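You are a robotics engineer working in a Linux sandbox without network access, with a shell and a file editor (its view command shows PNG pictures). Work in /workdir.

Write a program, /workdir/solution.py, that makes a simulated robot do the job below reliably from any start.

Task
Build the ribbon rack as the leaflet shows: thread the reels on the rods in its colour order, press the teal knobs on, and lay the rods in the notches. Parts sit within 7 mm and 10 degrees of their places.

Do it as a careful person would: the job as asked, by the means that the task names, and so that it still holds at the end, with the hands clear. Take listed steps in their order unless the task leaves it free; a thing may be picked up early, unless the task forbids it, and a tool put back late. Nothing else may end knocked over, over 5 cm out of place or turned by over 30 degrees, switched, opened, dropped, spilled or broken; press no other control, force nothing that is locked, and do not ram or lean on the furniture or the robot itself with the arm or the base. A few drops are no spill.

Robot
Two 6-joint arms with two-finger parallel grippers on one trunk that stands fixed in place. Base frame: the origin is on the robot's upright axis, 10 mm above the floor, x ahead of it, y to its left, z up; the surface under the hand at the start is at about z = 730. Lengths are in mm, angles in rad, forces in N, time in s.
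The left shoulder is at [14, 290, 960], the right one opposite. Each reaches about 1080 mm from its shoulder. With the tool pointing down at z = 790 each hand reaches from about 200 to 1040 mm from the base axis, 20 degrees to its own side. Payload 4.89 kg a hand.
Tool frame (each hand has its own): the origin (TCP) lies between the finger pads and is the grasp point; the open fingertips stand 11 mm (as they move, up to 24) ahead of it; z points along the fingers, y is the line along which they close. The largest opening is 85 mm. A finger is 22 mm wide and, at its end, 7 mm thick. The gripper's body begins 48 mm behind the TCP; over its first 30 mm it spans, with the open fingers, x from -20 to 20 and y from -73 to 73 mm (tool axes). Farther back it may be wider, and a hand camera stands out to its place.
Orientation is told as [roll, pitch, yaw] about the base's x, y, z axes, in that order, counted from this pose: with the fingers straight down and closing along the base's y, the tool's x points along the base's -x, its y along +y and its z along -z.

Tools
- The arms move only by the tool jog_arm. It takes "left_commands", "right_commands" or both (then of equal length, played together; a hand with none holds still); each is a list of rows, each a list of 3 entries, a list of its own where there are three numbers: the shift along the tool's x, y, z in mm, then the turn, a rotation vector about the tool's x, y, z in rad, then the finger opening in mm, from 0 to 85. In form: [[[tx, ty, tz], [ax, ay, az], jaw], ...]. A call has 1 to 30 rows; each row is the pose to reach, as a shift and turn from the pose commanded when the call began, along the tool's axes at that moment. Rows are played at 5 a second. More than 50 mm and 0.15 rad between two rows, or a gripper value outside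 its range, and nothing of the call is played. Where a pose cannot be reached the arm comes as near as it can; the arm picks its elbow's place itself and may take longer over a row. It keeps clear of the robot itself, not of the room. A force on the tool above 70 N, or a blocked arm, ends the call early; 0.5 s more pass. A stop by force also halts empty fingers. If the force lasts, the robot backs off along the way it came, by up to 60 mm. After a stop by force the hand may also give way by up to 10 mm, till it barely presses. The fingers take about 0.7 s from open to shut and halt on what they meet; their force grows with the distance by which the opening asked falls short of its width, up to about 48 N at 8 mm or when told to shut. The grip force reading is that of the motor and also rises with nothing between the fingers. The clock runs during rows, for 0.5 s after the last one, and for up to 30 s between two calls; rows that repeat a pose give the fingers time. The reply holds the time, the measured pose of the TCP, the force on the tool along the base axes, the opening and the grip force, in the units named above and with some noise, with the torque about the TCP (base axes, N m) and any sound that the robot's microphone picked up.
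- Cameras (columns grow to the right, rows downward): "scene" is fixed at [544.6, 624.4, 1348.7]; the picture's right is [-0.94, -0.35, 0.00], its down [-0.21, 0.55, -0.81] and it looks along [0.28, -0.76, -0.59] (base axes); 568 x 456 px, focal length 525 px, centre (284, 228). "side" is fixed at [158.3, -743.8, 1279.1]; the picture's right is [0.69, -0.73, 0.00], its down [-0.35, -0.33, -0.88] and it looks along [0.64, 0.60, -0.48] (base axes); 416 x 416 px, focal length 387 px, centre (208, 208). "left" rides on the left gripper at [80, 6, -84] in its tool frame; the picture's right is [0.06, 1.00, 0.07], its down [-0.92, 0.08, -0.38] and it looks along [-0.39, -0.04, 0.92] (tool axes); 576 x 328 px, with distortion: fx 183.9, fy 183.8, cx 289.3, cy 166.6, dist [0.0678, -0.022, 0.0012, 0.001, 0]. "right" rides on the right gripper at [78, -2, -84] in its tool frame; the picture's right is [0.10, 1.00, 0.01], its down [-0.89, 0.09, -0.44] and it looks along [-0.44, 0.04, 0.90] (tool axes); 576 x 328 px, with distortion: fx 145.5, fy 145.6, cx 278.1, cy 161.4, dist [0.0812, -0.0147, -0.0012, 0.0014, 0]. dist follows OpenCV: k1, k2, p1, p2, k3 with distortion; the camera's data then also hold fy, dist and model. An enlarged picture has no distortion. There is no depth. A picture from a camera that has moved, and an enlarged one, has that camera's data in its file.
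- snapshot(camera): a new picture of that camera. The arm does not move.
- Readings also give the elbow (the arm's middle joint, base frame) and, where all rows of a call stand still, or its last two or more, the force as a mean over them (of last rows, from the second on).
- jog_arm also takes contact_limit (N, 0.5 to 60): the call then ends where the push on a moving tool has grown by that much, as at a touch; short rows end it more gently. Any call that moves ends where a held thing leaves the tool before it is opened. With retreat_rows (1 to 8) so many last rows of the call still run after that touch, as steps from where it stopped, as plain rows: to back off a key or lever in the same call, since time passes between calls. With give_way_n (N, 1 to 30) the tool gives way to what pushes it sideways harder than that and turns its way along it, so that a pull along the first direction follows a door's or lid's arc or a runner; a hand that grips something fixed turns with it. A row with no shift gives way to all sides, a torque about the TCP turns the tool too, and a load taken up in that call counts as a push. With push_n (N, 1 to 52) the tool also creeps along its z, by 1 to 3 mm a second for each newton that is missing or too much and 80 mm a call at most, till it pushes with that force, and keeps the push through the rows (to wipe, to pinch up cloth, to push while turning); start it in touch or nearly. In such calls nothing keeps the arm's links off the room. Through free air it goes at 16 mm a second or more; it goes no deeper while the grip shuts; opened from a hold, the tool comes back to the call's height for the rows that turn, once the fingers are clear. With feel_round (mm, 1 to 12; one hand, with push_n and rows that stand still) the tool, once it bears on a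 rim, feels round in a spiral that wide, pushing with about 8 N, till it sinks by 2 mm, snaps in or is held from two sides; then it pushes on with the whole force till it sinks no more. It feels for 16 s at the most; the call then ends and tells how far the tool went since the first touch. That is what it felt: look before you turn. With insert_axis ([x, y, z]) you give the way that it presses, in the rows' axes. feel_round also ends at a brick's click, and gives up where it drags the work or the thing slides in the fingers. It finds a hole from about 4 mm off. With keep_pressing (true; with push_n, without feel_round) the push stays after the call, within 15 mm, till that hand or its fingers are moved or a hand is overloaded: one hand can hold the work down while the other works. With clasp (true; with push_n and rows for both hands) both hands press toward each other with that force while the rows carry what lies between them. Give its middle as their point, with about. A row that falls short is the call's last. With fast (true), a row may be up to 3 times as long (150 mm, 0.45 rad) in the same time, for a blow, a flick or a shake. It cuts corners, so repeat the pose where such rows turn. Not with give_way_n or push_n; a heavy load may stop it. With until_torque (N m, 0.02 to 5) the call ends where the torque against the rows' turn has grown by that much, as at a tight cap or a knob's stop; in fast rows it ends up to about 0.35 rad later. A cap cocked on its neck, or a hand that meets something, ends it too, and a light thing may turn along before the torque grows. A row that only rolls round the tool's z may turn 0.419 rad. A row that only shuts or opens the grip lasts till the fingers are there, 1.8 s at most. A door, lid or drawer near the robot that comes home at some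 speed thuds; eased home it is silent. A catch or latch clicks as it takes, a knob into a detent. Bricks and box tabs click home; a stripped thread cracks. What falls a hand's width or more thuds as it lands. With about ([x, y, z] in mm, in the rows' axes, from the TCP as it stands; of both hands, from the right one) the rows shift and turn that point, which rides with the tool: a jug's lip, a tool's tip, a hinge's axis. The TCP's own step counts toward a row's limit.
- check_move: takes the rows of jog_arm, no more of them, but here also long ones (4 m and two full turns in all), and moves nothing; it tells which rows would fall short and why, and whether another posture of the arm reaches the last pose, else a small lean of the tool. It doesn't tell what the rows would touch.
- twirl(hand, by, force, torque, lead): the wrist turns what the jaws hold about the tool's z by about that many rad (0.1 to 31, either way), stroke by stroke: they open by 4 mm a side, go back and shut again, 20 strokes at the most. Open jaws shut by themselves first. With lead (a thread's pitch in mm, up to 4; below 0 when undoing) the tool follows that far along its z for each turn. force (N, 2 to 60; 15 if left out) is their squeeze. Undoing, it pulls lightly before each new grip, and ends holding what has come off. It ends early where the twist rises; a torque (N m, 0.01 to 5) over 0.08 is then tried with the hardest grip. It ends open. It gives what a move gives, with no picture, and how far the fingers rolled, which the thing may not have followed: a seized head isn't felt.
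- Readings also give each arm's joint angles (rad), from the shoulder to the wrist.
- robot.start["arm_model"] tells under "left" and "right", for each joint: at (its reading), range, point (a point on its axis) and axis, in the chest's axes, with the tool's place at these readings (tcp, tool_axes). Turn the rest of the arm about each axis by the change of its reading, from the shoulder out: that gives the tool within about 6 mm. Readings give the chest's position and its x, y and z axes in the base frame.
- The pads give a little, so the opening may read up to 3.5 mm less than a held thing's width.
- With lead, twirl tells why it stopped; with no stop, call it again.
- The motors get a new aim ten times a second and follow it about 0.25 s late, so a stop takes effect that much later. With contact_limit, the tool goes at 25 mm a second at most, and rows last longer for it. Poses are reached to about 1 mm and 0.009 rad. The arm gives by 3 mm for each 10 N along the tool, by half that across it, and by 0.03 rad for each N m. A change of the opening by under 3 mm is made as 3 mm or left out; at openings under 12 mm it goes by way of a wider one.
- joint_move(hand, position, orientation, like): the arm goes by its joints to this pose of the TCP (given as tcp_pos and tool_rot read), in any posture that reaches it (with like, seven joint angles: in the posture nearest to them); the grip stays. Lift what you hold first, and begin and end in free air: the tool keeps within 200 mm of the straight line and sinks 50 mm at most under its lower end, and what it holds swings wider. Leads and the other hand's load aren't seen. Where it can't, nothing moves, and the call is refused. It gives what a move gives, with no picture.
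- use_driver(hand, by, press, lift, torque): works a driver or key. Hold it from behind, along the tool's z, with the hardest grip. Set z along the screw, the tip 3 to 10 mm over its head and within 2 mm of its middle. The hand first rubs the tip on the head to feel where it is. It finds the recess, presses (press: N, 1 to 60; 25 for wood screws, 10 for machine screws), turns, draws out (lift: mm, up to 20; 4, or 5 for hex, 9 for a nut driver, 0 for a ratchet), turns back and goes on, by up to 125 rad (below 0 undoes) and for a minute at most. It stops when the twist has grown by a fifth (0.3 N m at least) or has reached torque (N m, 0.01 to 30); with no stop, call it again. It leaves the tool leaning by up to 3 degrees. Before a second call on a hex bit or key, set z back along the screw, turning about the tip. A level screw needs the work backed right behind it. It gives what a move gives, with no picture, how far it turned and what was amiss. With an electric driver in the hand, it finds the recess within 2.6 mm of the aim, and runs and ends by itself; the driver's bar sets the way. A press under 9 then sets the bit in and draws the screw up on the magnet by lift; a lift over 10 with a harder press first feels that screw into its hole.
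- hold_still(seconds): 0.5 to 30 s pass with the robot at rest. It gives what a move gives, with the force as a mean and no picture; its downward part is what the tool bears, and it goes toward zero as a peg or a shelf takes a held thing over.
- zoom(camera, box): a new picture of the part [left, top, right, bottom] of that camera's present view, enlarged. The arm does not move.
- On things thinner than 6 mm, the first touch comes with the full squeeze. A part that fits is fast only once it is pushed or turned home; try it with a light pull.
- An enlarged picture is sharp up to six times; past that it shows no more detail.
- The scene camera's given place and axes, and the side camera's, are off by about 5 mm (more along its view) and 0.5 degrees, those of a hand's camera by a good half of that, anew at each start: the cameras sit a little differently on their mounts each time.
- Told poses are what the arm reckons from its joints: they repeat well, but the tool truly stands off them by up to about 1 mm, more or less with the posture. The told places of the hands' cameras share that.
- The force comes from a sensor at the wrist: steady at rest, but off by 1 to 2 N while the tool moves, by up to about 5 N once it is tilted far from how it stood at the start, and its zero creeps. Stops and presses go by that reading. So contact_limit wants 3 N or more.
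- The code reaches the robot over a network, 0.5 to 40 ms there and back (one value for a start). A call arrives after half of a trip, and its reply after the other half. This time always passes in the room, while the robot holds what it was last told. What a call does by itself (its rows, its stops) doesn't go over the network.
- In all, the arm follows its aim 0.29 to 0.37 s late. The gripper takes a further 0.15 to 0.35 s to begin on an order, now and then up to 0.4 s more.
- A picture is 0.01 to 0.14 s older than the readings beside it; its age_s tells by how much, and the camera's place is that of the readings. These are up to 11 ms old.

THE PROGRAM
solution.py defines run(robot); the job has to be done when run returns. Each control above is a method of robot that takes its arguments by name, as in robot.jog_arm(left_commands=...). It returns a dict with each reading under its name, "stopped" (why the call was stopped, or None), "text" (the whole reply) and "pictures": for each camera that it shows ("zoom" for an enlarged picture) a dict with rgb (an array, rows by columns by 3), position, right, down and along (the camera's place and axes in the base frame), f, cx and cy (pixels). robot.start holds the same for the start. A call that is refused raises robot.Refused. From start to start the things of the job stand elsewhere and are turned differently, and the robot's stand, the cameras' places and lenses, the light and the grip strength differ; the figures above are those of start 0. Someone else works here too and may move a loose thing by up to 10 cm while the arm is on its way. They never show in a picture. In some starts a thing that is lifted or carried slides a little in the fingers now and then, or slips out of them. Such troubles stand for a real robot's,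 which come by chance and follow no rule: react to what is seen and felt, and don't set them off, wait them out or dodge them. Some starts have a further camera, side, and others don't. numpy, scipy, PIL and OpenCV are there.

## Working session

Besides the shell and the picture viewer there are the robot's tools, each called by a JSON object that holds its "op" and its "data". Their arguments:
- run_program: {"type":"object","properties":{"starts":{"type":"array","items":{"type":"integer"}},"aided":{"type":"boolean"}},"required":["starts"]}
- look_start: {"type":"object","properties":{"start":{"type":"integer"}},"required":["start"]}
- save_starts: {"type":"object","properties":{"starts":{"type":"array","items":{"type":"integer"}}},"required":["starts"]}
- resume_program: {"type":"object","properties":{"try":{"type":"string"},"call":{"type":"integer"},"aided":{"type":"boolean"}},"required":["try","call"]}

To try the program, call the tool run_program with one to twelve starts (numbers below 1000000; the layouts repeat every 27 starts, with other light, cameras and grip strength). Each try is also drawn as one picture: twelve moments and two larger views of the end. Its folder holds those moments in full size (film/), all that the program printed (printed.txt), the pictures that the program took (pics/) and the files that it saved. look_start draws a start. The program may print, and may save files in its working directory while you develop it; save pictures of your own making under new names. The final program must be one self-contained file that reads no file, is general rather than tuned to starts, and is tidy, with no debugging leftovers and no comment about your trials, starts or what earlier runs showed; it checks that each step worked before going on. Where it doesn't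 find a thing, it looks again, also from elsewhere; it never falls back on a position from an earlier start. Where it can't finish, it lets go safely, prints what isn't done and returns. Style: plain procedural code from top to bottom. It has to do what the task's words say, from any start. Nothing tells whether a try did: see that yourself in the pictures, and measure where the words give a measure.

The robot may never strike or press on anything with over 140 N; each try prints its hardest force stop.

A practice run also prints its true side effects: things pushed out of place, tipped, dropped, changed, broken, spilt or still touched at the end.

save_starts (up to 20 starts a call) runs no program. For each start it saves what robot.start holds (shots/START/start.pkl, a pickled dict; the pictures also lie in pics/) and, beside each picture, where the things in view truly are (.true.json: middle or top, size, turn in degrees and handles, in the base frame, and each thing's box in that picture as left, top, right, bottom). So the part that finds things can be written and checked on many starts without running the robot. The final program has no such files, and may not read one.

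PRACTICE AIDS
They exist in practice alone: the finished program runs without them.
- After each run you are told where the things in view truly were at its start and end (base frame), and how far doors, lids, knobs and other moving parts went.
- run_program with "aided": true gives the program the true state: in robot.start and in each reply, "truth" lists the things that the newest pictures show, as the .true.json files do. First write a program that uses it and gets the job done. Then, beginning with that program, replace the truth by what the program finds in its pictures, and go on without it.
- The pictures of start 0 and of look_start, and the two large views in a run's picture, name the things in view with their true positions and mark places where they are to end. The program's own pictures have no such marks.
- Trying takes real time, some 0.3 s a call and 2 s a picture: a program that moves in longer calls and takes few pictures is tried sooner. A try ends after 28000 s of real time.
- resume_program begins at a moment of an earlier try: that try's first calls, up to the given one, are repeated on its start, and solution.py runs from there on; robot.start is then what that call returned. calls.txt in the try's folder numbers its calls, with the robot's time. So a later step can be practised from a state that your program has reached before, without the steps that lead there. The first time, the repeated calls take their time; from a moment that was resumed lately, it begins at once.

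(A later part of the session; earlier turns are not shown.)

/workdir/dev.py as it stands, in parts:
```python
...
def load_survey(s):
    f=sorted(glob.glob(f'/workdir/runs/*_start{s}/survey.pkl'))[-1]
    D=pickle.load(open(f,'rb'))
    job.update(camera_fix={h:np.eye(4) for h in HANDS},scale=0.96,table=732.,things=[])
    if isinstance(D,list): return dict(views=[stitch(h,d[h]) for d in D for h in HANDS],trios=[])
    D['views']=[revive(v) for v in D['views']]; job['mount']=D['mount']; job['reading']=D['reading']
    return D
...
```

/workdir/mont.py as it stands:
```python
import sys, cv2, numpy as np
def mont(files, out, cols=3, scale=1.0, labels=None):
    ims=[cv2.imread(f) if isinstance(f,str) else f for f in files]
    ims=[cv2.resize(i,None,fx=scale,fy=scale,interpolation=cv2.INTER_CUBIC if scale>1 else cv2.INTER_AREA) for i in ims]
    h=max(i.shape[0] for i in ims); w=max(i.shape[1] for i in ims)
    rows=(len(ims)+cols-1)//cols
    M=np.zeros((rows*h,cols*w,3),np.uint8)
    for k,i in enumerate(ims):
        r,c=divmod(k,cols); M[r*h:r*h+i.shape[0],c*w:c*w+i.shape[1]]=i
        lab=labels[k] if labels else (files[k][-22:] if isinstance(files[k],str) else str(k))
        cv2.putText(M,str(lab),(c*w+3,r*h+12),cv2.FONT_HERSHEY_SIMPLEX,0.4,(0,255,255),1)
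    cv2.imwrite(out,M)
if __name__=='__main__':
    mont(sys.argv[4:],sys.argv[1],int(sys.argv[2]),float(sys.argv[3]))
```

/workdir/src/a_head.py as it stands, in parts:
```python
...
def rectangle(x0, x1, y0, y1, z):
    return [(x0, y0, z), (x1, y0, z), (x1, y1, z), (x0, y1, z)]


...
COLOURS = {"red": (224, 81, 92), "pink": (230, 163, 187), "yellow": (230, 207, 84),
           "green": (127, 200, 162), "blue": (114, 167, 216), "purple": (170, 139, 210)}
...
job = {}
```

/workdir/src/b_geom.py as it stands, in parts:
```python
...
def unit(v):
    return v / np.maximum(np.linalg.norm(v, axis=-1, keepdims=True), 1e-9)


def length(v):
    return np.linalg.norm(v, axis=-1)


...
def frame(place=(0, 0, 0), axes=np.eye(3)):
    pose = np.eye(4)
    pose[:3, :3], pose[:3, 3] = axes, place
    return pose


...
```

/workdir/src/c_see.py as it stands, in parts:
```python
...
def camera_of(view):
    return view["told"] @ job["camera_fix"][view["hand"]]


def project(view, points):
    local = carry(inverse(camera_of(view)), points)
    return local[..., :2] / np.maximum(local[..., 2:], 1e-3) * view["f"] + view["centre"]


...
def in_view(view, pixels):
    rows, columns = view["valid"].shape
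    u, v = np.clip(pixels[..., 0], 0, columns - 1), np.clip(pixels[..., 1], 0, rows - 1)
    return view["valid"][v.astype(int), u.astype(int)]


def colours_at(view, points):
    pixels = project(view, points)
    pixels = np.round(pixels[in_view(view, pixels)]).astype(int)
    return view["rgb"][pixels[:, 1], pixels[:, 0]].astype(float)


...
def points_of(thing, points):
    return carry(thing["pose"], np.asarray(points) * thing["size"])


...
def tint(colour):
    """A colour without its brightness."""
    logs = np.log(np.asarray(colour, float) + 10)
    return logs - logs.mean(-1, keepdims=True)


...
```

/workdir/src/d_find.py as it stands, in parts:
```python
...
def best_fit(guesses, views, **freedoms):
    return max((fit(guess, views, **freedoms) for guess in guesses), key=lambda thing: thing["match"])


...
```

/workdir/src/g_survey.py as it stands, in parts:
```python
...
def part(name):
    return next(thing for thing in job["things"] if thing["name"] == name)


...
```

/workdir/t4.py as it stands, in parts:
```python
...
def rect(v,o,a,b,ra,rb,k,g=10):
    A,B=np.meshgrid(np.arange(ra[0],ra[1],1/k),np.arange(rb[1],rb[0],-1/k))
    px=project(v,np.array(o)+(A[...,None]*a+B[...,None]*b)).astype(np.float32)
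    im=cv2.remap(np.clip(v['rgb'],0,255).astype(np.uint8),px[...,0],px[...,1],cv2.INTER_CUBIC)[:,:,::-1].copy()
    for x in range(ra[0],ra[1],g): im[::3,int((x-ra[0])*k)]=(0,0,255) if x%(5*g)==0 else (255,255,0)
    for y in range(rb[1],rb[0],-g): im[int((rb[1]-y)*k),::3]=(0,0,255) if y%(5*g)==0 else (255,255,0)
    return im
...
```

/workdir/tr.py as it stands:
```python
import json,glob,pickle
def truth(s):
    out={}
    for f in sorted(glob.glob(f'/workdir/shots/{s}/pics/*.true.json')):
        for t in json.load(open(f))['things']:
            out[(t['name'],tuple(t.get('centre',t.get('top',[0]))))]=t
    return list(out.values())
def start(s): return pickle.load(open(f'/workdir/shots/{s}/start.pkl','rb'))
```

```bash
cd /workdir && cat > t10.py <<'E'
from dev import *
from t4 import rect
ims=[]
for s in (17,2,14,3,13,23):
    D=load_survey(s); job.update(pickle.load(open(f'v/job{s}.pkl','rb')))
    L=part('leaflet'); P=L['pose']; k=L['size'][0]
    c=points_of(L,[127,60,0])
    V=sorted([v for v in D['views'] if in_view(v,project(v,c))],key=lambda v:length(camera_of(v)[:3,3]-c)/max(0.05,unit(camera_of(v)[:3,3]-c)@P[:3,2]))
    print(s,c,P[:3,2],k,length(camera_of(V[0])[:3,3]-c))
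    ims.append(rect(V[0],P[:3,3],P[:3,0]*k,P[:3,1]*k,(50,200),(0,130),2.5,g=50))
mont(ims,'v/a.png',3)
E
python t10.py
```

```text
17 [ 910.71 -100.81  794.42] [-0.86 -0.05  0.5 ] 0.9959829274527952 411.5373379244084
2 [1024.95 -225.22  804.91] [-0.87  0.03  0.5 ] 1.0439165758952225 473.3169375696319
14 [949.58 -34.73 796.57] [-0.86 -0.08  0.5 ] 0.9945165350974287 434.48653360242696
3 [ 887.57 -138.15  798.38] [-0.86 -0.08  0.5 ] 1.001593816216549 373.85004893285435
13 [1001.03 -166.1   789.63] [-0.86 -0.1   0.5 ] 1.0220571430450576 461.2170788035797
23 [914.03   9.85 795.43] [-0.86 -0.05  0.5 ] 1.0085991157147103 443.1702847153874
```

View /workdir/v/a.png

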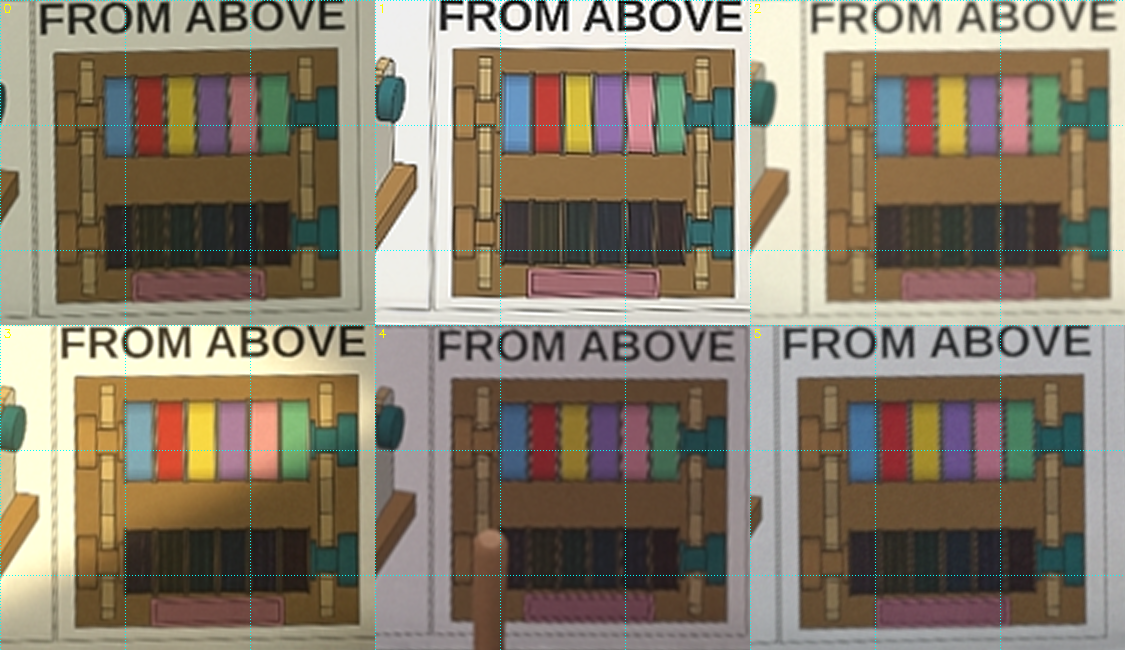

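```bash
cd /workdir && cat > t10.py <<'E'
from dev import *
ROWS = {"ribbon": (67.6, 99), "twine": (23.5, 49)}
def rel(c):
    t=tint(c); t=t-t.mean(0); return t/np.linalg.norm(t)
for s in (17,2,14,3,13,23,9):
    D=load_survey(s); job.update(pickle.load(open(f'v/job{s}.pkl','rb')))
    L=part('leaflet'); P=L['pose']; k=L['size'][0]
    c=points_of(L,[127,60,0])
    V=sorted([v for v in D['views'] if in_view(v,project(v,points_of(L,rectangle(71,183,10,109,0)))).all()],key=lambda v:length(camera_of(v)[:3,3]-c)/max(0.05,unit(camera_of(v)[:3,3]-c)@P[:3,2]))
    for v in V[:3]:
        panel=dict(L,shape={"loops":L['shape']['loops'][1:],"pitch":3})
        panel=best_fit([dict(panel,pose=P@frame((x,y,0))) for x in range(-12,13,4) for y in (-4,0,4)],[v],shift=8,rise=8,spin=0.01)
        out=f"{s} {panel['match']:.2f}"
        for kind,(low,high) in ROWS.items():
            cells=np.array([colours_at(v,points_of(panel,[(96.6+12.2*k+x,y,0) for x in np.linspace(-3.5,3.5,15) for y in np.linspace(low+4,high-4,30)])).mean(0) for k in range(6)])
            seen=rel(cells); known=rel(list(COLOURS.values()))
            R=sorted((((seen-known[list(o)])**2).sum(),o) for o in itertools.permutations(range(6)))
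            out+=f" | {' '.join(list(COLOURS)[i][:2] for i in R[0][1])} {R[0][0]:.2f} {R[1][0]:.2f} ({' '.join(list(COLOURS)[i][:2] for i in R[1][1])})"
        print(out)
        if v is V[0] and s in (17,2): print(cells.round(1).tolist()); print(seen.round(2).tolist())
print(known.round(2).tolist())
E
python t10.py
```

```text
17 0.84 | bl re ye pu pi gr 0.01 0.15 (bl re ye pi pu gr) | pi ye gr bl pu re 0.04 0.23 (pu ye gr bl pi re)
[[43.6, 37.4, 34.1], [43.6, 41.9, 29.7], [34.9, 40.3, 33.4], [34.0, 37.4, 36.7], [36.6, 34.8, 34.9], [39.9, 31.4, 27.4]]
[[0.18, -0.14, -0.04], [0.2, 0.2, -0.41], [-0.29, 0.23, 0.06], [-0.37, 0.03, 0.34], [-0.11, -0.13, 0.24], [0.38, -0.19, -0.19]]
17 0.86 | bl re ye pu pi gr 0.01 0.15 (bl re ye pi pu gr) | pi ye gr bl pu re 0.04 0.23 (re ye gr bl pu pi)
17 0.85 | bl re ye pu pi gr 0.01 0.15 (bl re ye pi pu gr) | pi ye gr bl pu re 0.03 0.22 (pu ye gr bl pi re)
2 0.85 | bl re ye pu pi gr 0.01 0.14 (bl re ye pi pu gr) | pi ye gr bl pu re 0.03 0.22 (pu ye gr bl pi re)
[[62.9, 55.8, 56.1], [65.1, 62.4, 50.4], [52.3, 58.0, 54.4], [51.5, 54.6, 59.4], [55.5, 52.2, 57.8], [60.2, 48.9, 47.7]]
[[0.14, -0.11, -0.03], [0.22, 0.22, -0.44], [-0.28, 0.22, 0.07], [-0.35, 0.0, 0.35], [-0.1, -0.15, 0.25], [0.37, -0.17, -0.2]]
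2 0.84 | bl re ye pu pi gr 0.01 0.14 (bl re ye pi pu gr) | pi ye gr bl pu re 0.04 0.22 (pu ye gr bl pi re)
2 0.81 | bl re ye pu pi gr 0.01 0.14 (bl re ye pi pu gr) | pi ye gr bl pu re 0.04 0.23 (pu ye gr bl pi re)
14 0.86 | bl re ye pu pi gr 0.00 0.14 (bl re ye pi pu gr) | pi ye gr bl pu re 0.04 0.22 (pu ye gr bl pi re)
14 0.83 | bl re ye pu pi gr 0.00 0.14 (bl re ye pi pu gr) | pi ye gr bl pu re 0.03 0.22 (pu ye gr bl pi re)
14 0.81 | bl re ye pu pi gr 0.00 0.14 (bl re ye pi pu gr) | pi ye gr bl pu re 0.04 0.21 (re ye gr bl pu pi)
3 0.82 | bl re ye pu pi gr 0.03 0.15 (bl re ye pi pu gr) | pi ye gr bl pu re 0.06 0.22 (re ye gr bl pu pi)
3 0.81 | bl re ye pu pi gr 0.03 0.15 (bl re ye pi pu gr) | pi ye gr bl pu re 0.05 0.22 (re ye gr bl pu pi)
3 0.86 | bl re ye pu pi gr 0.03 0.15 (bl re ye pi pu gr) | pi ye gr bl pu re 0.07 0.21 (re ye gr bl pu pi)
13 0.78 | bl re ye pu pi gr 0.00 0.14 (bl re ye pi pu gr) | re ye gr bl pu pi 0.15 0.21 (pi ye gr bl pu re)
13 0.81 | bl re ye pu pi gr 0.00 0.14 (bl re ye pi pu gr) | pi ye gr bl pu re 0.03 0.20 (pu ye gr bl pi re)
13 0.87 | bl re ye pu pi gr 0.00 0.14 (bl re ye pi pu gr) | pi ye gr bl pu re 0.03 0.21 (pu ye gr bl pi re)
23 0.87 | bl re ye pu pi gr 0.00 0.13 (bl re ye pi pu gr) | pi ye gr bl pu re 0.05 0.23 (re ye gr bl pu pi)
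23 0.84 | bl re ye pu pi gr 0.00 0.13 (bl re ye pi pu gr) | pi ye gr bl pu re 0.05 0.24 (re ye gr bl pu pi)
23 0.89 | bl re ye pu pi gr 0.00 0.13 (bl re ye pi pu gr) | pi ye gr bl pu re 0.05 0.25 (re ye gr bl pu pi)
9 0.85 | bl re ye pu pi gr 0.00 0.14 (bl re ye pi pu gr) | pi ye gr bl pu re 0.04 0.22 (pu ye gr bl pi re)
9 0.85 | bl re ye pu pi gr 0.00 0.14 (bl re ye pi pu gr) | pi ye gr bl pu re 0.05 0.22 (pu ye gr bl pi re)
9 0.88 | bl re ye pu pi gr 0.00 0.14 (bl re ye pi pu gr) | pi ye gr bl pu re 0.04 0.22 (pu ye gr bl pi re)
[[0.42, -0.27, -0.15], [0.07, -0.1, 0.03], [0.21, 0.24, -0.45], [-0.27, 0.21, 0.06], [-0.35, 0.06, 0.29], [-0.08, -0.13, 0.22]]
```

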